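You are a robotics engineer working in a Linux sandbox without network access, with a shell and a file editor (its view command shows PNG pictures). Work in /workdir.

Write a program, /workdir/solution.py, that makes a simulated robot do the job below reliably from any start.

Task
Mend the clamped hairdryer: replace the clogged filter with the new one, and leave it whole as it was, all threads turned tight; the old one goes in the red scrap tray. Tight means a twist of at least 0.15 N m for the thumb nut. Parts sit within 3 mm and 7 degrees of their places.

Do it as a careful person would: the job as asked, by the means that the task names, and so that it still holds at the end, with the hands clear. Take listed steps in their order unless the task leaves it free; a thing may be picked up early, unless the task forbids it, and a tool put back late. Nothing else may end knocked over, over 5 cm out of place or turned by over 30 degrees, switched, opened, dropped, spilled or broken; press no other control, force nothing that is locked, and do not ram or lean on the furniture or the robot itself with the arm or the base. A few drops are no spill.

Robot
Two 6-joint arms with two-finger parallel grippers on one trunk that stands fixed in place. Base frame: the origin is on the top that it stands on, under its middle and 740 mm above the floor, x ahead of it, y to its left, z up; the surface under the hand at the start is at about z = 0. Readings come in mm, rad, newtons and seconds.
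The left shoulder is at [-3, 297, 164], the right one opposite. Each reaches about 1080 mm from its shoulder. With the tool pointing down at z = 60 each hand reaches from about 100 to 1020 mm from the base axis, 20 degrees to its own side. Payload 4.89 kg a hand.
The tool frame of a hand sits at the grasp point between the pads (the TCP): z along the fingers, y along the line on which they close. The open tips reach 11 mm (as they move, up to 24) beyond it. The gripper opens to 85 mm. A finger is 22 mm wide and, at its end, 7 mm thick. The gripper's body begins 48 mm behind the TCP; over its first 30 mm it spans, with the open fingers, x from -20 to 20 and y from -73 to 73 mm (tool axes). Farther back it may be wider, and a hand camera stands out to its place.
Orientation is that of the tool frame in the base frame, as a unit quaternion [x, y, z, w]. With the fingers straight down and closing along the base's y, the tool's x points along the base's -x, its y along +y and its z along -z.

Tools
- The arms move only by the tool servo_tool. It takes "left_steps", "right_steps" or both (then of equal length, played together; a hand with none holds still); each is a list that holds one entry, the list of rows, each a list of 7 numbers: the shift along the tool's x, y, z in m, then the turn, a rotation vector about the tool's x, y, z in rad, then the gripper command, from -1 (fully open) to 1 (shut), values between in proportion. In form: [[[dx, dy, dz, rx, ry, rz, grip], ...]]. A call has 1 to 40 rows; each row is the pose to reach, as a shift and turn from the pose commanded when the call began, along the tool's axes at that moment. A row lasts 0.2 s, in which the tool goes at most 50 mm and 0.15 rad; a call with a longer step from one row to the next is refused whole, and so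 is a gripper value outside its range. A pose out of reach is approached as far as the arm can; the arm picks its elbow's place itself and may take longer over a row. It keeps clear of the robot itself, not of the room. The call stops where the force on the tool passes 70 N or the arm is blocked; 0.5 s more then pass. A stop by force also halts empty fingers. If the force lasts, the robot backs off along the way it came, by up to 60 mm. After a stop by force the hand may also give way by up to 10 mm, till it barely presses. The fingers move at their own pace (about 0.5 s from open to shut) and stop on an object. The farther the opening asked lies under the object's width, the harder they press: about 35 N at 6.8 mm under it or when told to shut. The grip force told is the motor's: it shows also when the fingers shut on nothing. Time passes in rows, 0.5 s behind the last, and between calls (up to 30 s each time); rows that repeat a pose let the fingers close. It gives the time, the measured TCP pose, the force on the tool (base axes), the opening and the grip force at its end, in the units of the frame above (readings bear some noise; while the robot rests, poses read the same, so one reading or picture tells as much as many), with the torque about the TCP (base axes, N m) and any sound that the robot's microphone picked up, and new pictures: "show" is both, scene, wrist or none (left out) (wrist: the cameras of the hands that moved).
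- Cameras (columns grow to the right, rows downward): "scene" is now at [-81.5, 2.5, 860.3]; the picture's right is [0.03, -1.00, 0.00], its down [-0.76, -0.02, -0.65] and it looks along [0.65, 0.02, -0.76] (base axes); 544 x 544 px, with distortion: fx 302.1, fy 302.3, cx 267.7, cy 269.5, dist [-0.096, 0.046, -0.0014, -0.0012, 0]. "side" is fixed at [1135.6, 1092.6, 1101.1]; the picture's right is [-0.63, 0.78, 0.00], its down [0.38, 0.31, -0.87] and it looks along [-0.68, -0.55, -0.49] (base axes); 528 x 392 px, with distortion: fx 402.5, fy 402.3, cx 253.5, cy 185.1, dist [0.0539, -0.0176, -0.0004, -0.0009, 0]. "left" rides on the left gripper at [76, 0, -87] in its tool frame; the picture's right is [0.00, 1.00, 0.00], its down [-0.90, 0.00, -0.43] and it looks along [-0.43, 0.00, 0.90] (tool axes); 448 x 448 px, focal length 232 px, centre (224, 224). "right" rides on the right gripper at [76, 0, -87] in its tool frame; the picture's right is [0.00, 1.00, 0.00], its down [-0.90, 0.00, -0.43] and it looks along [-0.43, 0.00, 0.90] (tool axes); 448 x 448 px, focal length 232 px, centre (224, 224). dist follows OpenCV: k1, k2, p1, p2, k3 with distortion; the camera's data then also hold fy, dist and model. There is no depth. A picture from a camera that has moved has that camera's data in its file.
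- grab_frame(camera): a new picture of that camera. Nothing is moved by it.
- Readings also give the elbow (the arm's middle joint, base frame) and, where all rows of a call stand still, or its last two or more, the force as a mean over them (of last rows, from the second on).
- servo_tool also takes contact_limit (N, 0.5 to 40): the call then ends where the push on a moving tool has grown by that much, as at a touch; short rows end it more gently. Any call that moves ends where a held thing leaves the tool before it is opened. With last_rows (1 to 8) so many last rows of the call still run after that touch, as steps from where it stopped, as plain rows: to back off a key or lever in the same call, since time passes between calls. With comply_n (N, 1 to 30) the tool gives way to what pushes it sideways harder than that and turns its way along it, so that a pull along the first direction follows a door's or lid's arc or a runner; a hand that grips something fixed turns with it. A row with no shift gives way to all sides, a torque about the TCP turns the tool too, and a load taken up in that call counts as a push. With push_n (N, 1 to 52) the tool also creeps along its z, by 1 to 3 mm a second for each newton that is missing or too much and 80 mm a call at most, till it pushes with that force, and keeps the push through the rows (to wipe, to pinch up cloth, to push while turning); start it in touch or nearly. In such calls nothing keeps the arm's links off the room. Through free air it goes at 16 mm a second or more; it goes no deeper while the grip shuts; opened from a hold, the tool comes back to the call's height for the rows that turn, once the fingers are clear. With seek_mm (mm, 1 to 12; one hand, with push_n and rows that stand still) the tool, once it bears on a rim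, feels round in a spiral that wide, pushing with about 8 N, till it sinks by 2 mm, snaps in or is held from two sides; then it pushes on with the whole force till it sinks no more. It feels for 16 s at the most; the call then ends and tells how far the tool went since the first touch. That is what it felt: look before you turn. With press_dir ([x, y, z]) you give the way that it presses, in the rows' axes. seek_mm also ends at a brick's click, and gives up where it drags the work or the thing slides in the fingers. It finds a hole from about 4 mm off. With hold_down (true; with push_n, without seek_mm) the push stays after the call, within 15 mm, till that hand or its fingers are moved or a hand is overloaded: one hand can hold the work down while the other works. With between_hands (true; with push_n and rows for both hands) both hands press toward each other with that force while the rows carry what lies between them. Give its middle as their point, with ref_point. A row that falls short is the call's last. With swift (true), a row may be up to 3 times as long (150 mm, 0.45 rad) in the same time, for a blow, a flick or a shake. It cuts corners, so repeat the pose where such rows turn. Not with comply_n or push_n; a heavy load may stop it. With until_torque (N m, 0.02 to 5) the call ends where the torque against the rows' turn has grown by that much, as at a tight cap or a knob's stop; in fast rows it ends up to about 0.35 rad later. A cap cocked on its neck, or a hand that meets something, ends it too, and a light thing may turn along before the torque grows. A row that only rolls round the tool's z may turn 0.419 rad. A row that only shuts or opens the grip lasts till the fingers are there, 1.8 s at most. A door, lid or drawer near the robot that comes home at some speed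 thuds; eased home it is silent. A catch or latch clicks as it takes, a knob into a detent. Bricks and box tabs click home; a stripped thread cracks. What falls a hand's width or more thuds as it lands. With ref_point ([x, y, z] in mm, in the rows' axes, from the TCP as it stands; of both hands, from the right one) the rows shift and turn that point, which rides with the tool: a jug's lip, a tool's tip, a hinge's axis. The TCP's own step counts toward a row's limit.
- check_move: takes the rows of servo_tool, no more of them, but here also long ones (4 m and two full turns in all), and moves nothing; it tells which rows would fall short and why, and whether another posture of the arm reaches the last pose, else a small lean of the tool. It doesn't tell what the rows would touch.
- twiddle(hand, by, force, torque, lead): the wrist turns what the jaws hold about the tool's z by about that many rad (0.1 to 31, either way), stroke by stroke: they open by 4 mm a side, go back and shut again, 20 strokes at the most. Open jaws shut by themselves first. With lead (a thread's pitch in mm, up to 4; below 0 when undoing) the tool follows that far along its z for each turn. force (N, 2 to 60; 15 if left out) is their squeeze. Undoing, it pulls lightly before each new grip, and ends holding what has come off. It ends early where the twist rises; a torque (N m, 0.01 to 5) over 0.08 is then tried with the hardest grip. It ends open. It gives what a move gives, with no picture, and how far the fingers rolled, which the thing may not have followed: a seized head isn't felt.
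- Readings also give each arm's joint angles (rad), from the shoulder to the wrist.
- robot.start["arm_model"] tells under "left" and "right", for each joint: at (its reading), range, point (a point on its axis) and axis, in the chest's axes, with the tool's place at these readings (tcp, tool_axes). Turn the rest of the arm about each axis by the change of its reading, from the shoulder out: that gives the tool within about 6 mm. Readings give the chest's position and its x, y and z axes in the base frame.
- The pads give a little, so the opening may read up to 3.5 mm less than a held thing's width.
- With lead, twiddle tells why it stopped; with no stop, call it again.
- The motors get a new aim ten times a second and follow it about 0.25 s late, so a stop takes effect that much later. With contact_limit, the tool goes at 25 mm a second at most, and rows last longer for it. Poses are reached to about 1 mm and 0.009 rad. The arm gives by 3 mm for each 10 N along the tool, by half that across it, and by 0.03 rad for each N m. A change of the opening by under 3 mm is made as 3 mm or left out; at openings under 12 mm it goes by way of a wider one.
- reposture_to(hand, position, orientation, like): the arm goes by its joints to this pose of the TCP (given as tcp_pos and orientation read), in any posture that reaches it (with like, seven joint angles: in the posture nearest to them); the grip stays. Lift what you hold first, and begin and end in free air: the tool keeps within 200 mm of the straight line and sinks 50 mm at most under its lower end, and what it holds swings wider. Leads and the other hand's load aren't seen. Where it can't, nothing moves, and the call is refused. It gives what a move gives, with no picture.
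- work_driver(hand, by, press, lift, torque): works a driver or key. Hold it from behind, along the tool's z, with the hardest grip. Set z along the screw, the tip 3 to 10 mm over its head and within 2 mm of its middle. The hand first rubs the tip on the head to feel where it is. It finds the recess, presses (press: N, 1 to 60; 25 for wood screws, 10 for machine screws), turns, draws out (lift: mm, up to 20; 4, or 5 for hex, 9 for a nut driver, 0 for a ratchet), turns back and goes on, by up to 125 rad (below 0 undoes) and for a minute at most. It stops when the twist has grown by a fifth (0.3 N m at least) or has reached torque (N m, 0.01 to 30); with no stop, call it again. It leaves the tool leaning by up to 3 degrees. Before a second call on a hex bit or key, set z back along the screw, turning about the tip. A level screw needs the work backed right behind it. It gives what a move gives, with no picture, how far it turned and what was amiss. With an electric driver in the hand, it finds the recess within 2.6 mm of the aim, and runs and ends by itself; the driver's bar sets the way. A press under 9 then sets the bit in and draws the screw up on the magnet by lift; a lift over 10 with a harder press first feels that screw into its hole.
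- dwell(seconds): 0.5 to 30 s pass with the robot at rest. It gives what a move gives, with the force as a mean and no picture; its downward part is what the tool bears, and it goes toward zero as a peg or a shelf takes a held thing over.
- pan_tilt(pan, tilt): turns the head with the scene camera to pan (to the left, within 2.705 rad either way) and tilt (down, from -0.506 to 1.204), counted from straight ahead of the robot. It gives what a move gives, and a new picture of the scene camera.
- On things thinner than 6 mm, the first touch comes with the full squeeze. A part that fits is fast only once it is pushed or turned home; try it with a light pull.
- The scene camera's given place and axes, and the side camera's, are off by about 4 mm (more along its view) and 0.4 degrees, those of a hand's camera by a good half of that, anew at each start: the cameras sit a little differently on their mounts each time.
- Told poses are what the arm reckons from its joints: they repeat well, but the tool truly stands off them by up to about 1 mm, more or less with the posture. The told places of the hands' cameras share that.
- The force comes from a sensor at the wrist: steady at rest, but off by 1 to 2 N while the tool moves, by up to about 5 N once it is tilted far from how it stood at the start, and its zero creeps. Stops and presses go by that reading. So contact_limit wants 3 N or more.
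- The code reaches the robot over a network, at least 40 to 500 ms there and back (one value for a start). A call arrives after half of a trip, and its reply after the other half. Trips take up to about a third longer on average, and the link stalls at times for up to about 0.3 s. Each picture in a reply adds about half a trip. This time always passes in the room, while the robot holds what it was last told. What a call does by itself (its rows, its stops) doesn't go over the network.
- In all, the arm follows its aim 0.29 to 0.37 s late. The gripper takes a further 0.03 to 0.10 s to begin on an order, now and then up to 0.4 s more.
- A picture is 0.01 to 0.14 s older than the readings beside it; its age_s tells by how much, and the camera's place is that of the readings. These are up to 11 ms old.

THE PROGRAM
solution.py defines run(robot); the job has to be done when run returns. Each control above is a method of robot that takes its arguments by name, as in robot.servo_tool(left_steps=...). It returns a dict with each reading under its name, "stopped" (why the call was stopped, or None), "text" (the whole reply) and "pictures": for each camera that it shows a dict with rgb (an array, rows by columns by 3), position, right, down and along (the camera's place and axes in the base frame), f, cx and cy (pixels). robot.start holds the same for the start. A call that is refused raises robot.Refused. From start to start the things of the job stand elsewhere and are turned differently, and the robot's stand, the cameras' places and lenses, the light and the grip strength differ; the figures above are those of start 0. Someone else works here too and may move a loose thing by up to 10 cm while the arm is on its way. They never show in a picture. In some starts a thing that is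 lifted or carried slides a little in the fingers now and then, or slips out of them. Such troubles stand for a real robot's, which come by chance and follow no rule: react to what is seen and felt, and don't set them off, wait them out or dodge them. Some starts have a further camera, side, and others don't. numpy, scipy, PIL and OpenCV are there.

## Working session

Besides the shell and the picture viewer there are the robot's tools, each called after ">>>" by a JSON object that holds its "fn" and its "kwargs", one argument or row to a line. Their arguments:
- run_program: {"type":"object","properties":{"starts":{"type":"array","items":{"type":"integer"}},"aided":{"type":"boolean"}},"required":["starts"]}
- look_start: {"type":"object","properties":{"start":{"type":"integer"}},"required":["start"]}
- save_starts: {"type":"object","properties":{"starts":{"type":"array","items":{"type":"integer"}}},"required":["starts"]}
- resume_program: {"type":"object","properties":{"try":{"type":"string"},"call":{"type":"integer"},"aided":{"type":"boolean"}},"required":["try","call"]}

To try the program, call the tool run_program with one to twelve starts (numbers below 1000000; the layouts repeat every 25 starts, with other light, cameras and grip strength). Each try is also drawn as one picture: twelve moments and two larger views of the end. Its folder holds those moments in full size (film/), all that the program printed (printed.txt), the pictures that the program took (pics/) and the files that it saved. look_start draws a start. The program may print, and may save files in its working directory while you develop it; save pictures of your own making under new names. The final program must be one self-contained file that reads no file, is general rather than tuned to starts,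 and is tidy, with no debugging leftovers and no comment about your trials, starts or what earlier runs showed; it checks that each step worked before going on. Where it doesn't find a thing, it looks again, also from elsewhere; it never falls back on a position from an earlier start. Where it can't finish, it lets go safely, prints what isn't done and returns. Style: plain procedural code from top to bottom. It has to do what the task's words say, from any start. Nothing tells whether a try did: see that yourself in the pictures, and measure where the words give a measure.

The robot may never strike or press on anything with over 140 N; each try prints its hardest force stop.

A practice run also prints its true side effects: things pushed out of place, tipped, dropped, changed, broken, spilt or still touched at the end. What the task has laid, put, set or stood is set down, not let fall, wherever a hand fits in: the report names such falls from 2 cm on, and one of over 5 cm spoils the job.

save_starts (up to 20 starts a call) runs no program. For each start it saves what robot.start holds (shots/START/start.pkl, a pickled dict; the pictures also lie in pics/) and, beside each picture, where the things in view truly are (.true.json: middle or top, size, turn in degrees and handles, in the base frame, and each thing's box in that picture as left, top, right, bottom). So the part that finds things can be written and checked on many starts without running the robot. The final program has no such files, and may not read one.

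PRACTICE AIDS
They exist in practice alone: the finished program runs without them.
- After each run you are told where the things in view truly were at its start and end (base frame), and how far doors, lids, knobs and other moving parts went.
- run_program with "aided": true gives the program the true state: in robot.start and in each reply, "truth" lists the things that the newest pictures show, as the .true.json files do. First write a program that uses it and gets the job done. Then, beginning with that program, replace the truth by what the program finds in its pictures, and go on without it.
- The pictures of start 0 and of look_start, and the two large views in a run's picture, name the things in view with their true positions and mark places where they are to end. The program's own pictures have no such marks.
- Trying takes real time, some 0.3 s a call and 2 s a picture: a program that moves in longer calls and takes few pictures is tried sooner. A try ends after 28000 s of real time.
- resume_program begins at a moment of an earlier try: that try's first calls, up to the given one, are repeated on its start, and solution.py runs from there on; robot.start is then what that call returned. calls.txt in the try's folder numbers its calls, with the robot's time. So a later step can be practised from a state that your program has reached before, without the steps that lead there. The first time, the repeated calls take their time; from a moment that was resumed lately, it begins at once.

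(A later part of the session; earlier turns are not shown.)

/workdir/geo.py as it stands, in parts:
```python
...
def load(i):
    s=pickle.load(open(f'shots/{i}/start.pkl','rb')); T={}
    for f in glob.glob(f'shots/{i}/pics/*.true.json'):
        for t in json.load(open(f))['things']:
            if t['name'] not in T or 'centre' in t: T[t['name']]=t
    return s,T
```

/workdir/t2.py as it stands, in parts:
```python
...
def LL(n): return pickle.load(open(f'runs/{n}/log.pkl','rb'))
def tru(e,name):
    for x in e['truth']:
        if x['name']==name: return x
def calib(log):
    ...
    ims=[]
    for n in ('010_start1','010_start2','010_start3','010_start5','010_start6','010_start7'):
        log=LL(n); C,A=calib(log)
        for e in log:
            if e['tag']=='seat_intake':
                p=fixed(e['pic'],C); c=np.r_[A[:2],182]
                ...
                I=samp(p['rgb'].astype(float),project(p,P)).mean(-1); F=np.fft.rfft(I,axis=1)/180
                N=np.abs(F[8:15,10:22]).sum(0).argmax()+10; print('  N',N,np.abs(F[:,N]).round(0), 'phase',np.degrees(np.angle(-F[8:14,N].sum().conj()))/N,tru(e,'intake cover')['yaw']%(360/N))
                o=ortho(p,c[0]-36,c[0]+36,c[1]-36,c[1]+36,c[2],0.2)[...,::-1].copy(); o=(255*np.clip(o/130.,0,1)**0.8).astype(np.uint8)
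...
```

View /workdir/v/a.png

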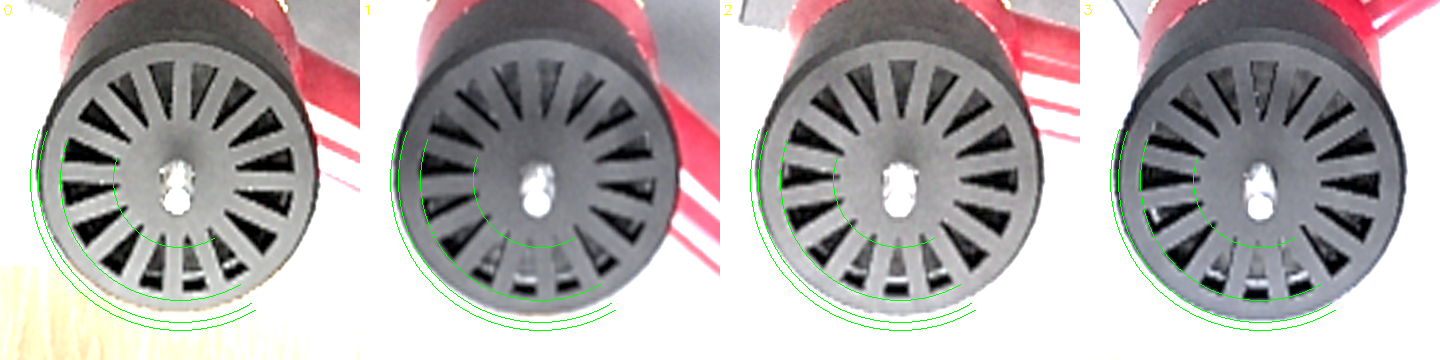

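```bash
cd /workdir; mkdir -p src; cat > src/a_head.py <<'E'
"""Change the intake filter of the clamped hairdryer.

On the dryer's upright stud sit, from below: filter, lint screen, intake cover and
thumb nut. They are taken off one by one, the clogged filter goes to the scrap tray,
and the stack is built up again on the new filter. Lengths are in mm, angles in rad.
"""
from types import SimpleNamespace

import cv2
import numpy as np
from scipy.optimize import least_squares, minimize
from scipy.spatial.transform import Rotation

UP = np.array([0.0, 0.0, 1.0])
FINGERS_DOWN = Rotation.from_quat([0, 1, 0, 0])

NUT, COVER, SCREEN, OLD, NEW = "thumb nut", "intake cover", "lint screen", "clogged filter", "new filter"
STUD_TOP = 190.0
TRAY_FLOOR = 5.0
TRAY_SIZE = np.array([170.0, 140.0])

# seat: height of the part's underside on the dryer; rings: the circles on its top face,
# rim first; shut: the opening asked for to hold it; held: the least opening read when it
# is held. The foam is held lightly, since its hole narrows as it is squeezed.
PARTS = {
    NUT: SimpleNamespace(radius=13.3, height=14.0, seat=182.0, rings=(13.1, 3.0), shut=19.0, held=23.0),
    COVER: SimpleNamespace(radius=30.0, height=30.0, seat=152.0, rings=(27.2, 23.5, 3.3), shut=53.0, held=56.0),
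    SCREEN: SimpleNamespace(radius=26.0, height=10.0, seat=167.0, rings=(25.8, 23.2, 7.0, 3.2), shut=45.0, held=48.0),
    OLD: SimpleNamespace(radius=26.0, height=15.0, seat=152.0, rings=(25.4, 3.25), shut=43.0, held=40.0),
    NEW: SimpleNamespace(radius=26.0, height=15.0, seat=152.0, rings=(25.4, 3.25), shut=43.0, held=40.0),
}
GRILLE_HEIGHT = 152.0
GRILLE_RINGS = (29.5, 25.6)


class Trouble(Exception):
    """The job cannot go on."""


E
cat > src/b_vision.py <<'E'
# ---------------------------------------------------------------- pictures

def make_view(picture, mount=np.zeros(6)):
    """A picture with its camera's pose, corrected by the mount's shift and turn."""
    axes = np.stack([picture["right"], picture["down"], picture["along"]], axis=1).astype(float)
    log = cv2.GaussianBlur(np.log(picture["rgb"].astype(np.float32) + 25), (0, 0), 0.8)
    return SimpleNamespace(
        picture=picture, rgb=picture["rgb"].astype(np.float32),
        eye=np.asarray(picture["position"]) + axes @ mount[:3],
        axes=axes @ Rotation.from_rotvec(mount[3:]).as_matrix(),
        du=cv2.Sobel(log, -1, 1, 0, scale=1 / 8), dv=cv2.Sobel(log, -1, 0, 1, scale=1 / 8))


def project(view, points):
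    picture = view.picture
    local = (np.asarray(points, float) - view.eye) @ view.axes
    depth = np.maximum(local[..., 2], 1.0)
    x, y = local[..., 0] / depth, local[..., 1] / depth
    if "dist" in picture:
        k1, k2, p1, p2, k3 = picture["dist"]
        r2 = x * x + y * y
        scale = 1 + r2 * (k1 + r2 * (k2 + r2 * k3))
        x, y = (x * scale + 2 * p1 * x * y + p2 * (r2 + 2 * x * x),
                y * scale + 2 * p2 * x * y + p1 * (r2 + 2 * y * y))
    return np.stack([picture["cx"] + picture["f"] * x, picture["cy"] + picture.get("fy", picture["f"]) * y], axis=-1)


def sample(image, pixels):
    """The image's values at a table of pixels; zero outside the picture."""
    pixels = np.clip(pixels, -9, 9999).astype(np.float32)
    return cv2.remap(image, pixels[..., 0], pixels[..., 1], cv2.INTER_LINEAR)


def grid(middle, half, step, z):
    """Level points round a middle, as a table with x along its rows and y along its columns."""
    half = np.broadcast_to(half, 2)
    xs, ys = (middle[k] + step * np.arange(-(half[k] // step), half[k] // step + 1) for k in (0, 1))
    x, y = np.meshgrid(xs, ys, indexing="ij")
    return np.stack([x, y, np.full_like(x, z)], axis=-1).astype(float)


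def circle(radius, z=0.0, count=48, start=0.0):
    """Points of a level circle and its tangents there."""
    angle = start + 2 * np.pi * np.arange(count) / count
    cos, sin = np.cos(angle), np.sin(angle)
    return np.stack([radius * cos, radius * sin, np.full(count, z)], axis=1), np.stack([-sin, cos, 0 * cos], axis=1)


def join(edges):
    return np.concatenate([e[0] for e in edges]), np.concatenate([e[1] for e in edges])


def edge_score(view, edges, places, contrast=0.04):
    """For each place of a set of edges, the share of them that the picture shows."""
    points, tangents = edges
    places = np.asarray(places, float).reshape(-1, 3)
    scores = []
    for first in range(0, len(places), 2000):
        world = places[first:first + 2000, None] + points
        pixels = project(view, world)
        way = project(view, world + 0.1 * tangents) - pixels
        way = (way / (np.linalg.norm(way, axis=-1, keepdims=True) + 1e-9)).astype(np.float32)
        du, dv = sample(view.du, pixels), sample(view.dv, pixels)
        across = ((du * way[..., 1:] - dv * way[..., :1]) ** 2).mean(axis=-1)
        along = ((du * way[..., :1] + dv * way[..., 1:]) ** 2).mean(axis=-1)
        scores.append(((np.sqrt(across) - np.sqrt(along)) / np.sqrt(across + along + contrast ** 2)).mean(axis=-1))
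    return np.concatenate(scores)


def climb(score, steps):
    """The offsets from zero, searched at the scale of the given steps, with the best score."""
    steps = np.asarray(steps, float)
    simplex = np.vstack([np.zeros(len(steps)), np.eye(len(steps))])
    found = minimize(lambda q: -score(q * steps), simplex[0], method="Nelder-Mead",
                     options={"initial_simplex": simplex, "xatol": 0.03, "fatol": 1e-4})
    return found.x * steps


E
cat > t3.py <<'E'
exec(open('src/a_head.py').read()+open('src/b_vision.py').read())
from t2 import LL,tru,calib
def slots(spin,w=2.0,rin=13.5,rout=22.5):
    out=[]
    for k in range(16):
        a=spin+k*np.pi/8; u=np.array([np.cos(a),np.sin(a),0]); v=np.array([-u[1],u[0],0])
        for s in (-w,w):
            r=np.array([15,18,21.]); out.append((r[:,None]*u+s*v,np.tile(u,(3,1))))
    return join(out)
for n in ('010_start1','010_start2','010_start3','010_start6','010_start7'):
    log=LL(n); C,A=calib(log)
    V=[make_view(e['pic'],C) for e in log if e['tag'] in('cal','seat_intake')]
    sp=np.radians(tru(log[1],'intake cover')['yaw'])
    def sc(q): 
        E=join([slots(sp+q[3],2+q[4]),circle(23.5+q[5],count=16,start=sp+q[3]+np.pi/16)])
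        return sum(edge_score(v,E,np.r_[A[:2],181]+q[:3],.12)[0] for v in V)
    q=climb(sc,[.5,.5,.5,.02,.2,.2]); print('  slots',q.round(2),sc(q)/len(V))
    c=np.r_[A[:2],181]+q[:3]
    best=max((sum(edge_score(v,circle(r),c+[0,0,dz],.12)[0] for v in V)/len(V),r,dz) for r in np.arange(26,29,.1) for dz in np.arange(-2,2,.25)); print('  rim',np.round(best,2))
    best=max((edge_score(V[-1],circle(r),c+[0,0,dz],.12)[0],r,dz) for r in np.arange(28,31,.1) for dz in np.arange(-32,-26,.25)); print('  foot',np.round(best,2))
E
python3 t3.py
```

```text
[ 0.1   4.34 -4.28] [0.05 0.03 0.01] [ 0.4  -0.37 -0.47] 0.32
  slots [-0.09 -0.22  0.74 -0.   -0.24  0.3 ] 0.5411762
  rim [ 0.64 27.4   0.25]
  foot [  0.27  29.7  -28.  ]
[-1.4   2.07  0.39] [-0.09  0.09  0.07] [-0.03  0.65 -0.03] 0.11
  slots [ 0.25 -0.26  0.63 -0.01 -0.21  0.42] 0.37124944
  rim [ 0.67 28.    0.5 ]
  foot [  0.33  29.2  -31.5 ]
[ 0.64  2.05 -1.71] [-0.03 -0.22 -0.14] [ 0.86 -0.09 -0.18] 0.35
  slots [-0.07 -0.13  0.87  0.01 -0.29  0.52] 0.51809865
  rim [ 0.64 27.8   0.75]
  foot [  0.33  29.1  -32.  ]
[-0.98  2.04  0.55] [-0.1  -0.    0.01] [ 0.45  0.46 -0.05] 0.31
  slots [-0.1   0.01  1.31 -0.   -0.26  0.78] 0.441075
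  rim [ 0.68 28.2   0.75]
  foot [  0.3   28.9  -31.75]
[-1.9   1.45 -1.63] [0.02 0.16 0.11] [-0.17 -0.11 -0.16] 0.14
  slots [ 0.03 -0.08  0.88 -0.01 -0.09  0.19] 0.43665868
  rim [ 0.6 28.4  0.5]
  foot [  0.3   29.1  -30.25]
```

```bash
cd /workdir; cat > t4.py <<'E'
exec(open('src/a_head.py').read()+open('src/b_vision.py').read())
from t2 import LL,tru
import json,glob
np.set_printoptions(precision=2,suppress=True,linewidth=200)
N={'thumb':NUT,'intake':COVER,'lint':SCREEN,'clogged':OLD,'new':NEW}
for n in ('010_start1','010_start2','010_start3','010_start6','010_start7'):
    log=LL(n); out={}; fing=[]
    for e in log:
        if e['cam']=='scene': continue
        v=make_view(e['pic']); k=e['tag'].split('_')
        if e['tag']=='high': grey=np.median(v.rgb[60:260].reshape(-1,3),0)
        if k[0] in('far','near','seat','parked','cal'):
            name=N[k[1]] if len(k)>1 else NUT; t=tru(e,name); P=PARTS[name]
            c=np.array(t['centre'])+[0,0,P.height/2]
            pts=np.concatenate([circle(P.radius*f)[0] for f in (.5,.6,.7)])+c
            col=np.median(sample(v.rgb,project(v,pts[None]))[0],0); l=np.log(col+8)-np.log(grey+8)
            out.setdefault(name,[]).append('%.2f/%.2f/%.2f'%(l.mean(),l[0]-l[2],l[0]-l[1]))
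            if e['cam']=='right': fing.append(int(np.median(v.rgb[20:120,:,1])))
    print(n,grey,fing)
    for k,x in out.items(): print('   ',k[:6],' '.join(x))
E
python3 t4.py
```

```text
010_start1 [156. 151. 145.] [131, 145, 127, 122, 134, 136, 140, 146, 136, 131, 200, 149, 134, 130, 129, 153, 133]
    thumb  0.18/0.50/0.12 0.30/0.39/0.08 0.09/0.57/0.14 0.21/0.37/0.09 0.21/0.46/0.12 0.38/0.26/0.00 0.24/0.42/0.11
    intake -0.65/-0.05/-0.02 -0.59/-0.05/-0.03 -0.71/-0.05/-0.03 -0.66/-0.05/-0.02
    lint s 0.09/-0.07/-0.04 -0.02/-0.06/-0.03 0.13/-0.05/-0.03 -0.04/-0.07/-0.03
    clogge -0.10/0.06/-0.00 -0.09/0.05/-0.01
    new fi 0.13/-0.80/-0.58 0.16/-0.85/-0.61
010_start2 [146. 147. 155.] [163, 163, 159, 163, 139, 154, 123, 146, 145, 164, 176, 139, 151, 126, 111, 128, 160]
    thumb  0.00/0.71/0.21 0.40/0.17/-0.01 0.31/0.38/0.09 -0.08/0.73/0.24 -0.28/0.79/0.28 0.35/0.38/0.08 -0.18/0.78/0.30
    intake -1.10/-0.00/0.01 -1.14/-0.00/-0.01 -0.87/0.00/-0.00 -1.30/-0.00/-0.01
    lint s -0.18/-0.02/-0.01 -0.12/-0.02/-0.01 0.03/-0.02/-0.01 -0.12/-0.02/-0.01
    clogge -0.25/0.27/0.12 -0.18/0.28/0.13
    new fi 0.14/-0.72/-0.55 0.04/-0.84/-0.61
010_start3 [158. 154. 156.] [138, 180, 177, 136, 149, 140, 138, 138, 148, 141, 142, 161, 135, 142, 136, 148, 143]
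    thumb  0.23/0.52/0.13 0.29/0.41/0.08 0.13/0.68/0.18 0.29/0.40/0.09 0.25/0.48/0.12 0.35/0.31/0.00 0.26/0.45/0.11
    intake -0.77/-0.02/-0.01 -0.70/-0.01/-0.02 -0.82/-0.01/-0.02 -0.71/-0.01/-0.01
    lint s -0.00/-0.04/-0.03 0.04/-0.04/-0.02 0.15/-0.03/-0.02 -0.04/-0.04/-0.02
    clogge -0.34/0.11/0.02 -0.17/0.09/0.01
    new fi 0.14/-0.73/-0.56 0.09/-0.84/-0.61
010_start6 [137. 135. 144.] [143, 154, 141, 138, 133, 137, 137, 130, 140, 143, 156]
    thumb  0.10/0.70/0.19 0.46/0.31/0.02 0.30/0.45/0.10 0.01/0.69/0.21 -0.09/0.75/0.24
    intake -0.98/-0.04/-0.03 -0.98/-0.02/-0.02
    lint s -0.12/-0.07/-0.05 -0.08/-0.04/-0.02
    clogge -0.08/0.17/0.06 -0.06/0.17/0.07
    new fi 0.18/-0.79/-0.60 0.08/-0.90/-0.65
010_start7 [150. 144. 147.] [127, 136, 129, 125, 124, 124, 130, 128, 120]
    thumb  0.17/0.48/0.10 0.17/0.46/0.09 0.16/0.52/0.10 0.28/0.35/0.07 0.12/0.45/0.09
    intake -0.90/-0.07/-0.06 -0.82/-0.08/-0.05
    lint s -0.03/-0.08/-0.05 -0.11/-0.08/-0.05
    clogge -0.08/0.07/-0.02
```

```bash
cd /workdir && ls && ls src runs && cat src/a_head.py src/b_vision.py
```

```text
c0.npy
geo.py
lib0.py
m1.py
mont.py
pics
runs
shots
solution.py
src
start0
t1.py
t2.py
t3.py
t4.py
tb.py
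v
runs:
003_start0
004_start0
005_start0
006_start0
007_start0
008_start0
009_start0
010_start1
010_start2
010_start3
010_start5
010_start6
010_start7
011_start2
012_start2

src:
a_head.py
b_vision.py
"""Change the intake filter of the clamped hairdryer.

On the dryer's upright stud sit, from below: filter, lint screen, intake cover and
thumb nut. They are taken off one by one, the clogged filter goes to the scrap tray,
and the stack is built up again on the new filter. Lengths are in mm, angles in rad.
"""
from types import SimpleNamespace

import cv2
import numpy as np
from scipy.optimize import least_squares, minimize
from scipy.spatial.transform import Rotation

UP = np.array([0.0, 0.0, 1.0])
FINGERS_DOWN = Rotation.from_quat([0, 1, 0, 0])

NUT, COVER, SCREEN, OLD, NEW = "thumb nut", "intake cover", "lint screen", "clogged filter", "new filter"
STUD_TOP = 190.0
TRAY_FLOOR = 5.0
TRAY_SIZE = np.array([170.0, 140.0])

# seat: height of the part's underside on the dryer; rings: the circles on its top face,
# rim first; shut: the opening asked for to hold it; held: the least opening read when it
# is held. The foam is held lightly, since its hole narrows as it is squeezed.
PARTS = {
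    NUT: SimpleNamespace(radius=13.3, height=14.0, seat=182.0, rings=(13.1, 3.0), shut=19.0, held=23.0),
    COVER: SimpleNamespace(radius=30.0, height=30.0, seat=152.0, rings=(27.2, 23.5, 3.3), shut=53.0, held=56.0),
    SCREEN: SimpleNamespace(radius=26.0, height=10.0, seat=167.0, rings=(25.8, 23.2, 7.0, 3.2), shut=45.0, held=48.0),
    OLD: SimpleNamespace(radius=26.0, height=15.0, seat=152.0, rings=(25.4, 3.25), shut=43.0, held=40.0),
    NEW: SimpleNamespace(radius=26.0, height=15.0, seat=152.0, rings=(25.4, 3.25), shut=43.0, held=40.0),
}
GRILLE_HEIGHT = 152.0
GRILLE_RINGS = (29.5, 25.6)


class Trouble(Exception):
    """The job cannot go on."""


# ---------------------------------------------------------------- pictures

def make_view(picture, mount=np.zeros(6)):
    """A picture with its camera's pose, corrected by the mount's shift and turn."""
    axes = np.stack([picture["right"], picture["down"], picture["along"]], axis=1).astype(float)
    log = cv2.GaussianBlur(np.log(picture["rgb"].astype(np.float32) + 25), (0, 0), 0.8)
    return SimpleNamespace(
        picture=picture, rgb=picture["rgb"].astype(np.float32),
        eye=np.asarray(picture["position"]) + axes @ mount[:3],
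        axes=axes @ Rotation.from_rotvec(mount[3:]).as_matrix(),
        du=cv2.Sobel(log, -1, 1, 0, scale=1 / 8), dv=cv2.Sobel(log, -1, 0, 1, scale=1 / 8))


def project(view, points):
    picture = view.picture
    local = (np.asarray(points, float) - view.eye) @ view.axes
    depth = np.maximum(local[..., 2], 1.0)
    x, y = local[..., 0] / depth, local[..., 1] / depth
    if "dist" in picture:
        k1, k2, p1, p2, k3 = picture["dist"]
        r2 = x * x + y * y
        scale = 1 + r2 * (k1 + r2 * (k2 + r2 * k3))
        x, y = (x * scale + 2 * p1 * x * y + p2 * (r2 + 2 * x * x),
                y * scale + 2 * p2 * x * y + p1 * (r2 + 2 * y * y))
    return np.stack([picture["cx"] + picture["f"] * x, picture["cy"] + picture.get("fy", picture["f"]) * y], axis=-1)


def sample(image, pixels):
    """The image's values at a table of pixels; zero outside the picture."""
    pixels = np.clip(pixels, -9, 9999).astype(np.float32)
    return cv2.remap(image, pixels[..., 0], pixels[..., 1], cv2.INTER_LINEAR)


def grid(middle, half, step, z):
    """Level points round a middle, as a table with x along its rows and y along its columns."""
    half = np.broadcast_to(half, 2)
    xs, ys = (middle[k] + step * np.arange(-(half[k] // step), half[k] // step + 1) for k in (0, 1))
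    x, y = np.meshgrid(xs, ys, indexing="ij")
    return np.stack([x, y, np.full_like(x, z)], axis=-1).astype(float)


def circle(radius, z=0.0, count=48, start=0.0):
    """Points of a level circle and its tangents there."""
    angle = start + 2 * np.pi * np.arange(count) / count
    cos, sin = np.cos(angle), np.sin(angle)
    return np.stack([radius * cos, radius * sin, np.full(count, z)], axis=1), np.stack([-sin, cos, 0 * cos], axis=1)


def join(edges):
    return np.concatenate([e[0] for e in edges]), np.concatenate([e[1] for e in edges])


def edge_score(view, edges, places, contrast=0.04):
    """For each place of a set of edges, the share of them that the picture shows."""
    points, tangents = edges
    places = np.asarray(places, float).reshape(-1, 3)
    scores = []
    for first in range(0, len(places), 2000):
        world = places[first:first + 2000, None] + points
        pixels = project(view, world)
        way = project(view, world + 0.1 * tangents) - pixels
        way = (way / (np.linalg.norm(way, axis=-1, keepdims=True) + 1e-9)).astype(np.float32)
        du, dv = sample(view.du, pixels), sample(view.dv, pixels)
        across = ((du * way[..., 1:] - dv * way[..., :1]) ** 2).mean(axis=-1)
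        along = ((du * way[..., :1] + dv * way[..., 1:]) ** 2).mean(axis=-1)
        scores.append(((np.sqrt(across) - np.sqrt(along)) / np.sqrt(across + along + contrast ** 2)).mean(axis=-1))
    return np.concatenate(scores)


def climb(score, steps):
    """The offsets from zero, searched at the scale of the given steps, with the best score."""
    steps = np.asarray(steps, float)
    simplex = np.vstack([np.zeros(len(steps)), np.eye(len(steps))])
    found = minimize(lambda q: -score(q * steps), simplex[0], method="Nelder-Mead",
                     options={"initial_simplex": simplex, "xatol": 0.03, "fatol": 1e-4})
    return found.x * steps
```

```bash
cd /workdir && cat lib0.py m1.py geo.py mont.py t1.py t2.py
```

```text
import numpy as np, cv2, pickle
from scipy.spatial.transform import Rotation as Rot
np.set_printoptions(precision=2,suppress=True,linewidth=160)
class S: pass
def down(yaw=0.0):
    return Rot.from_rotvec([0,0,yaw])*Rot.from_quat([0,1,0,0])
def init(robot):
    S.robot=robot; S.r=robot.start; S.g={'left':-1.0,'right':-1.0}; S.log=[]
def pose(h): return np.array(S.r[h+'_tcp_pos'],float), Rot.from_quat(S.r[h+'_orientation'])
def brief(h,tag=''):
    r=S.r; p,R=pose(h)
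    print(tag,'t=%.1f'%r['time'],p,'rv',np.degrees((R*down().inv()).as_rotvec()),'F',r[h+'_wrist_force'],'T',r[h+'_torque'],'w',r[h+'_width'],'gf',r[h+'_grip_force'],'stop',r['stopped'])
def move(h,p=None,R=None,g=None,step=40,rstep=0.13,hold=0,**kw):
    p0,R0=pose(h)
    p=p0 if p is None else np.array(p,float); R=R0 if R is None else R
    if g is not None: S.g[h]=g
    d=R0.inv().apply(p-p0); rv=(R0.inv()*R).as_rotvec()
    n=int(max(1,np.ceil(np.linalg.norm(d)/step),np.ceil(np.linalg.norm(rv)/rstep)))
    if n+hold>40:
        f=(38-hold)/n
        move(h,p0+(p-p0)*f,R0*Rot.from_rotvec(rv*f),None,step,rstep,0,**kw)
        return move(h,p,R,None,step,rstep,hold,**kw)
    rows=[[*(d*min(k,n)/n/1000),*(rv*min(k,n)/n),S.g[h]] for k in range(1,n+1+hold)]
    S.r=S.robot.servo_tool(**{h+'_steps':[[[float(x) for x in r] for r in rows]]},**kw)
    return S.r
def gcmd(w): return float(np.clip(1-2*w/85,-1,1))
def grip(h,w,hold=0):
    S.g[h]=gcmd(w)
    S.r=S.robot.servo_tool(**{h+'_steps':[[[0,0,0,0,0,0,S.g[h]]]*(1+hold)]})
    return S.r
def snap(cam,tag=''):
    r=S.robot.grab_frame(camera=cam)
    pic=r['pictures'][cam]
    S.log.append(dict(tag=tag,cam=cam,pic=pic,state={k:v for k,v in S.r.items() if k not in('pictures',)},truth=r.get('truth')))
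    cv2.imwrite('s_%02d_%s.png'%(len(S.log)-1,tag),pic['rgb'][...,::-1])
    return r
def dump(): pickle.dump(S.log,open('log.pkl','wb'))
def truth(r,name):
    t=r['truth']
    if isinstance(t,dict): t=t['things']
    for x in t:
        if x['name']==name: return x
def tip(w): return float(np.interp(w,[0,10,27,40,52,60,70,85],[24.2,24.2,23.7,22.5,20.6,18.8,16.0,10.9]))
def tail(h='right'):
    t=S.r['text']; print('   >>',t[t.index('head pan'):].split('\n')[1:], S.r['stopped'])
def tr(r,*names):
    for n in names: print('   TRUTH',truth(r,n))
def tr(r,*names):
    for n in names:
        t=truth(r,n)
        print('   TRUTH',n,t and (t['centre'],t['yaw'],t['tilt'],t['foot_top_z']))
def brief(h,tag=''):
    r=S.r; p,R=pose(h)
    print(tag,'t=%.0f'%r['time'],p,np.degrees((R*down().inv()).as_rotvec()).round(1),'F',r[h+'_wrist_force'],'T',r[h+'_torque'],'w',r[h+'_width'],'gf',r[h+'_grip_force'],(r['stopped'] or '')[:40])
def run(robot):
    init(robot)
    h='right'; p,R=pose(h); S.g[h]=gcmd(62); A=np.array([550.5,12.4])
    F=np.array([551,-260.])
    for w in (30,38,22):
        r=robot.grab_frame(camera=h); c=np.array(truth(r,'new filter')['centre'])
        q=np.r_[c[:2],5+2.5+tip(w+3)]
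        move(h,q+[0,0,15],R,gcmd(60),hold=2); move(h,q,R,step=3)
        S.g[h]=gcmd(w)
        S.r=robot.servo_tool(right_steps=[[[0,0,0,0,0,0,gcmd(x)] for x in np.linspace(55,w,12)]])
        S.r=robot.dwell(seconds=1)
        move(h,[*F,240],R); move(h,[*A,240],R); move(h,[*A,221],R,step=10); move(h,[*A,221],R)
        r=snap(h,'over'); tr(r,'new filter')
        move(h,[*A,170],R,step=1.5,contact_limit=3); brief(h,'touch%d'%w)
        if pose(h)[0][2]>190:
            S.r=robot.servo_tool(right_steps=[[[0,0,0,0,0,0,S.g[h]]]*5],push_n=3,seek_mm=4); brief(h,'seek')
        r=snap(h,'on'); tr(r,'new filter')
        if pose(h)[0][2]<190:
            p0=pose(h)[0]+[0,0,8]; move(h,p0,R,step=2); o=[]
            for ax in (0,1):
                for sg in (1,-1):
                    move(h,p0,R); move(h,p0+R.apply(np.eye(3)[ax]*4*sg),R,step=0.4,contact_limit=3); o.append(R.inv().apply(pose(h)[0]-p0)[ax].round(1))
            move(h,p0,R); print('play',o)
            r=snap(h,'play'); tr(r,'new filter')
        move(h,[*pose(h)[0][:2],240],R,step=4); r=snap(h,'off'); tr(r,'new filter')
        move(h,[*F,240],R); move(h,[*F,45],R); move(h,[*F,20],R,step=1.5,contact_limit=3); grip(h,60,1); move(h,[*F,60],R)
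    dump()
import numpy as np, cv2, pickle, json, glob, os
def project(pic,P):
    d=np.asarray(P,float)-pic['position']
    z=d@pic['along']; z=np.where(z>1,z,1)
    x=d@pic['right']/z; y=d@pic['down']/z
    if 'dist' in pic:
        k1,k2,p1,p2,k3=pic['dist']; r2=x*x+y*y; s=1+r2*(k1+r2*(k2+r2*k3))
        x,y=x*s+2*p1*x*y+p2*(r2+2*x*x), y*s+p1*(r2+2*y*y)+2*p2*x*y
    return np.stack([pic['cx']+pic['f']*x,pic['cy']+pic.get('fy',pic['f'])*y],-1)
def ortho(pic,x0,x1,y0,y1,z,s,interp=cv2.INTER_CUBIC):
    X,Y=np.meshgrid(np.arange(x0,x1,s),np.arange(y0,y1,s),indexing='ij')
    uv=project(pic,np.stack([X,Y,np.full_like(X,z,dtype=float)],-1)).astype(np.float32)
    return cv2.remap(pic['rgb'],uv[...,0],uv[...,1],interp)
STARTS=[i for i in range(25) if i!=4]
def load(i):
    s=pickle.load(open(f'shots/{i}/start.pkl','rb')); T={}
    for f in glob.glob(f'shots/{i}/pics/*.true.json'):
        for t in json.load(open(f))['things']:
            if t['name'] not in T or 'centre' in t: T[t['name']]=t
    return s,T
import sys,cv2,numpy as np
def mont(files,out,cols=4,scale=1.0,labels=None,crop=None):
    ims=[]
    for i,f in enumerate(files):
        im=cv2.imread(f) if isinstance(f,str) else f
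        if crop: im=im[crop[1]:crop[3],crop[0]:crop[2]]
        im=cv2.resize(im,None,fx=scale,fy=scale,interpolation=cv2.INTER_CUBIC if scale>1 else cv2.INTER_AREA)
        l=labels[i] if labels else (f[-22:] if isinstance(f,str) else str(i))
        cv2.putText(im,str(l),(3,14),0,0.45,(0,255,255),1)
        ims.append(im)
    h=max(i.shape[0] for i in ims);w=max(i.shape[1] for i in ims)
    rows=(len(ims)+cols-1)//cols
    o=np.zeros((rows*h,cols*w,3),np.uint8)
    for k,im in enumerate(ims):
        r,c=divmod(k,cols);o[r*h:r*h+im.shape[0],c*w:c*w+im.shape[1]]=im
    cv2.imwrite(out,o)
if __name__=='__main__':
    mont(sys.argv[4:],sys.argv[1],int(sys.argv[2]),float(sys.argv[3]))
from geo import *
from mont import mont
from scipy.optimize import least_squares, minimize
from scipy.spatial.transform import Rotation as Rot
np.set_printoptions(precision=2,suppress=True,linewidth=160)
def L(n): return pickle.load(open(glob.glob(f'runs/{n:03d}_*/log.pkl')[0],'rb'))
def fixed(pic,c):
    R=np.stack([pic['right'],pic['down'],pic['along']],1); R2=R@Rot.from_rotvec(c[3:]).as_matrix()
    return dict(pic,position=pic['position']+R@c[:3],right=R2[:,0],down=R2[:,1],along=R2[:,2])
def grads(pic):
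    g=cv2.GaussianBlur(np.log(pic['rgb'].astype(np.float32)+25),(0,0),0.8)
    return cv2.Sobel(g,-1,1,0,scale=1/8),cv2.Sobel(g,-1,0,1,scale=1/8)
from scipy.ndimage import map_coordinates as mc
def samp(im,uv): return np.stack([mc(im[...,k],[uv[...,1],uv[...,0]],order=1) for k in range(3)],-1)
def sc(pic,G,c,rs):
    a=np.linspace(0,2*np.pi,90,endpoint=False); d=np.stack([np.cos(a),np.sin(a),0*a],1); t=np.stack([-np.sin(a),np.cos(a),0*a],1)
    s=0
    for r in rs:
        uv=project(pic,c+r*d); tt=project(pic,c+r*d+0.1*t)-uv; tt/=np.linalg.norm(tt,axis=1)[:,None]
        g=samp(G[0],uv)*tt[:,1:2]-samp(G[1],uv)*tt[:,0:1]
        s+=np.sqrt(np.linalg.norm(g,axis=1)).mean()
    return s
def fit(pic,c,rs,span=4):
    G=grads(pic); c=np.array(c,float)
    cand=[c+[i,j,0] for i in np.arange(-span,span+.1,.5) for j in np.arange(-span,span+.1,.5)]
    c=max(cand,key=lambda q:sc(pic,G,q,rs))
    r=minimize(lambda q:-sc(pic,G,np.r_[q,c[2]],rs),c[:2],method='Nelder-Mead',options=dict(initial_simplex=c[:2]+np.array([[0,0],[.3,0],[0,.3]]),xatol=.01))
    return np.r_[r.x,c[2]]
if __name__=='__main__':
    log=L(3); obs=[]
    for e in log[1:7]:
        c=fit(e['pic'],[555,-61,196],[13.2,3.1]); print(c); obs.append((e['pic'],project(e['pic'],c)))
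    def res(q):
        return np.r_[np.concatenate([project(fixed(p,q[:6]),q[6:])-uv for p,uv in obs])/0.2,q[:3]/2.5,q[3:6]/0.005,(q[8]-196)/0.7]
    r=least_squares(res,np.r_[np.zeros(6),555,-61,196]); print(r.x[:3],np.degrees(r.x[3:6]),r.x[6:],r.fun[:12]*0.2)
    C=r.x[:6]; np.save('c0.npy',C)
    ims=[]
    for n,tag,c,rs in ((3,'nutclose',[555,-61,196],[13.2,3.1]),(5,'nutdown',[561,-440,14],[13.2,3.1]),(5,'coverdown',[470,-440,30],[30]),(5,'cover',[555,-61,182],[30]),(5,'screen',[555,-61,177],[26,7]),(6,'screendown',[639,-440,10],[26,7,3.3]),(6,'bare',[555,-61,152],[26]),(3,'fil',[588,-280,20],[26,3.3]),(6,'bare',[555,-61,190],[2.5]),(9,'seek',[555,-61,190],[2.5])):
        e=[e for e in L(n) if e['tag']==tag][0]; p=fixed(e['pic'],C); c=fit(p,c,rs,2); print(tag,c)
        G=grads(p); rr=np.arange(1,36,.1); s=np.array([sc(p,G,c,[r]) for r in rr])
        print('   peaks',[(round(float(rr[i]),1),round(float(s[i]),2)) for i in range(3,len(s)-3) if s[i]==s[max(0,i-8):i+9].max() and s[i]>0.2])
        o=ortho(p,c[0]-36,c[0]+36,c[1]-36,c[1]+36,c[2],0.24)[...,::-1].copy()
        o=(255*(o/255.)**0.7).astype(np.uint8)
        cv2.drawMarker(o,(150,150),(0,255,0),0,8); ims.append(o)
    mont(ims,'v/a.png',5,1)
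from t1 import *
def LL(n): return pickle.load(open(f'runs/{n}/log.pkl','rb'))
def tru(e,name):
    for x in e['truth']:
        if x['name']==name: return x
def calib(log):
    obs=[]
    for e in log:
        if e['tag']=='cal':
            A=np.r_[tru(e,'thumb nut')['centre'][:2],196]
            c=fit(e['pic'],A,[13.1,3.0],7); obs.append((e['pic'],project(e['pic'],c)))
    def res(q):
        return np.r_[np.concatenate([project(fixed(p,q[:6]),q[6:])-uv for p,uv in obs])/0.2,q[:3]/2.5,q[3:6]/0.005,(q[8]-196)/0.7]
    r=least_squares(res,np.r_[np.zeros(6),A]); print(r.x[:3],np.degrees(r.x[3:6]),r.x[6:]-A,np.abs(r.fun[:8]*0.2).max().round(2))
    return r.x[:6],r.x[6:]
if __name__=='__main__':
    ims=[]
    for n in ('010_start1','010_start2','010_start3','010_start5','010_start6','010_start7'):
        log=LL(n); C,A=calib(log)
        for e in log:
            if e['tag']=='seat_intake':
                p=fixed(e['pic'],C); c=np.r_[A[:2],182]
                a=np.linspace(0,2*np.pi,360,endpoint=False); rr=np.arange(8,30,1.)
                P=c+rr[:,None,None]*np.stack([np.cos(a),np.sin(a),0*a],1)
                I=samp(p['rgb'].astype(float),project(p,P)).mean(-1); F=np.fft.rfft(I,axis=1)/180
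                N=np.abs(F[8:15,10:22]).sum(0).argmax()+10; print('  N',N,np.abs(F[:,N]).round(0), 'phase',np.degrees(np.angle(-F[8:14,N].sum().conj()))/N,tru(e,'intake cover')['yaw']%(360/N))
                o=ortho(p,c[0]-36,c[0]+36,c[1]-36,c[1]+36,c[2],0.2)[...,::-1].copy(); o=(255*np.clip(o/130.,0,1)**0.8).astype(np.uint8)
                for r in (13.5,24,28.5,30): cv2.ellipse(o,(180,180),(int(r*5),int(r*5)),0,60,200,(0,255,0),1)
                ims.append(o)
    mont(ims[:4],'v/a.png',4,1)
```

View /workdir/start0/pics/000_scene.png

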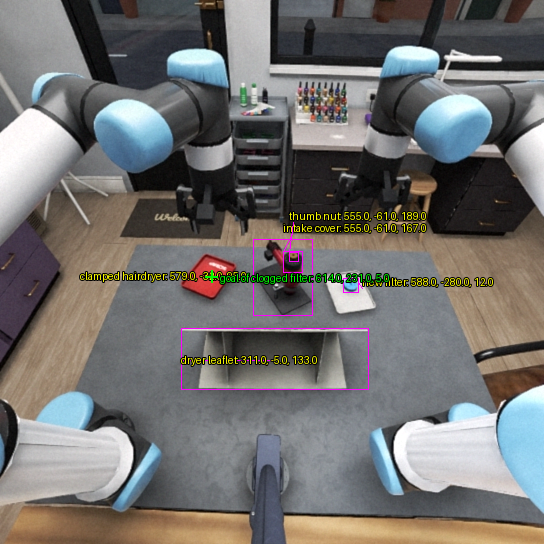

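```bash
cd /workdir && cat t4.py tb.py | head -80; python -c "
from geo import *
s,T=load(1)
for k,v in T.items(): print(k,v)
print({k:(type(v).__name__) for k,v in s.items()})
print(s['pictures']['scene'].keys())
"; ls runs/010_start1 runs/010_start1/film | head -80
```

```text
exec(open('src/a_head.py').read()+open('src/b_vision.py').read())
from t2 import LL,tru
import json,glob
np.set_printoptions(precision=2,suppress=True,linewidth=200)
N={'thumb':NUT,'intake':COVER,'lint':SCREEN,'clogged':OLD,'new':NEW}
for n in ('010_start1','010_start2','010_start3','010_start6','010_start7'):
    log=LL(n); out={}; fing=[]
    for e in log:
        if e['cam']=='scene': continue
        v=make_view(e['pic']); k=e['tag'].split('_')
        if e['tag']=='high': grey=np.median(v.rgb[60:260].reshape(-1,3),0)
        if k[0] in('far','near','seat','parked','cal'):
            name=N[k[1]] if len(k)>1 else NUT; t=tru(e,name); P=PARTS[name]
            c=np.array(t['centre'])+[0,0,P.height/2]
            pts=np.concatenate([circle(P.radius*f)[0] for f in (.5,.6,.7)])+c
            col=np.median(sample(v.rgb,project(v,pts[None]))[0],0); l=np.log(col+8)-np.log(grey+8)
            out.setdefault(name,[]).append('%.2f/%.2f/%.2f'%(l.mean(),l[0]-l[2],l[0]-l[1]))
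            if e['cam']=='right': fing.append(int(np.median(v.rgb[20:120,:,1])))
    print(n,grey,fing)
    for k,x in out.items(): print('   ',k[:6],' '.join(x))
import json,glob,pickle,os
for i in range(25):
    if not os.path.exists(f'shots/{i}/start.pkl'): continue
    T={}
    for f in glob.glob(f'shots/{i}/pics/*.true.json'):
        for t in json.load(open(f))['things']: T[t['name']]=t
    s=pickle.load(open(f'shots/{i}/start.pkl','rb'))
    print('==',i,s['left_tcp_pos'],s['right_tcp_pos'],s['chest position'],s['head pan, tilt'],list(s['pictures']), s['pictures']['scene']['position'], s['pictures']['left']['f'],s['pictures']['left']['rgb'].shape)
    for n,t in T.items(): print('   ',n,t.get('centre',t.get('top')),t['size'],t['yaw'],t.get('foot_top_z'))
clamped hairdryer {'name': 'clamped hairdryer', 'centre': [584.0, -142.0, 95.0], 'size': [210.0, 120.0, 190.0], 'yaw': 65.0, 'tilt': 0, 'foot_top_z': [0.0, 190.0], 'box': [22, 169, 161, 273]}
new filter {'name': 'new filter', 'centre': [505.0, -346.0, 12.0], 'size': [52.0, 52.0, 15.0], 'yaw': -20.0, 'tilt': 0, 'foot_top_z': [5.0, 20.0], 'box': [0, 170, 6, 191]}
lint screen {'name': 'lint screen', 'centre': [580.0, -179.0, 172.0], 'size': [52.0, 52.0, 10.0], 'yaw': 65.0, 'tilt': 0, 'foot_top_z': [167.0, 177.0]}
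intake cover {'name': 'intake cover', 'centre': [580.0, -179.0, 167.0], 'size': [60.0, 60.0, 30.0], 'yaw': 65.0, 'tilt': 0, 'foot_top_z': [152.0, 182.0], 'box': [2, 233, 58, 277]}
thumb nut {'name': 'thumb nut', 'centre': [580.0, -179.0, 189.0], 'size': [27.0, 27.0, 14.0], 'yaw': 65.0, 'tilt': 0, 'foot_top_z': [182.0, 196.0], 'box': [6, 255, 32, 275]}
red scrap tray {'name': 'red scrap tray', 'centre': [545.0, 151.0, 11.0], 'size': [140.0, 170.0, 22.0], 'yaw': 79.0, 'tilt': 0, 'foot_top_z': [0.0, 22.0], 'box': [204, 151, 289, 241]}
spares tray {'name': 'spares tray', 'centre': [508.0, -390.0, 6.0], 'size': [140.0, 170.0, 12.0], 'yaw': 70.0, 'tilt': 0, 'foot_top_z': [0.0, 12.0], 'box': [0, 148, 12, 226]}
dryer leaflet {'name': 'dryer leaflet', 'centre': [226.0, -67.0, 133.0], 'size': [420.0, 193.0, 265.0], 'yaw': 99.0, 'tilt': 0, 'foot_top_z': [0.0, 265.0], 'box': [0, 0, 256, 91]}
{'stopped': 'NoneType', 'text': 'str', 'time': 'float', 'left_tcp_pos': 'list', 'left_orientation': 'list', 'left_wrist_force': 'list', 'left_torque': 'list', 'left_width': 'float', 'left_grip_force': 'float', 'left_joint angles': 'list', 'left_elbow': 'list', 'right_tcp_pos': 'list', 'right_orientation': 'list', 'right_wrist_force': 'list', 'right_torque': 'list', 'right_width': 'float', 'right_grip_force': 'float', 'right_joint angles': 'list', 'right_elbow': 'list', 'chest position': 'list', 'chest axes': 'list', 'head pan, tilt': 'list', 'pictures': 'dict', 'arm_model': 'dict'}
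dict_keys(['position', 'right', 'down', 'along', 'f', 'cx', 'cy', 'fy', 'dist', 'model', 'age_s', 'rgb'])
runs/010_start1:
calls.txt
film
film.png
log.pkl
pics
printed.txt
s_00_high.png
s_01_cal.png
s_02_cal.png
s_03_cal.png
s_04_cal.png
s_05_lift_thumb.png
s_06_carried_thumb.png
s_07_parked_thumb.png
s_08_seat_intake.png
s_09_grip_intake.png
s_10_lift_intake.png
s_11_carried_intake.png
s_12_parked_intake.png
s_13_seat_lint.png
s_14_grip_lint.png
s_15_lift_lint.png
s_16_carried_lint.png
s_17_parked_lint.png
s_18_seat_clogged.png
s_19_grip_clogged.png
s_20_lift_clogged.png
s_21_carried_clogged.png
s_22_parked_clogged.png
s_23_bare.png
s_24_far_new.png
s_25_near_new.png
s_26_grip_new.png
s_27_lift_new.png
s_28_over_new.png
s_29_touch_new.png
s_30_seek_new.png
s_31_fitted_new.png
s_32_far_lint.png
s_33_near_lint.png
s_34_grip_lint.png
s_35_lift_lint.png
s_36_over_lint.png
s_37_touch_lint.png
s_38_fitted_lint.png
s_39_far_intake.png
s_40_near_intake.png
s_41_grip_intake.png
s_42_lift_intake.png
s_43_over_intake.png
s_44_touch_intake.png
s_45_seek_intake.png
s_46_fitted_intake.png
s_47_far_thumb.png
s_48_near_thumb.png
s_49_grip_thumb.png
s_50_lift_thumb.png
s_51_over_thumb.png
s_52_touch_thumb.png
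s_53_end.png
solution.py

runs/010_start1/film:
00_0s.png
01_15s.png
02_86s.png
03_210s.png
04_236s.png
05_263s.png
06_293s.png
07_330s.png
08_366s.png
09_411s.png
10_550s.png
11_585s.png
```

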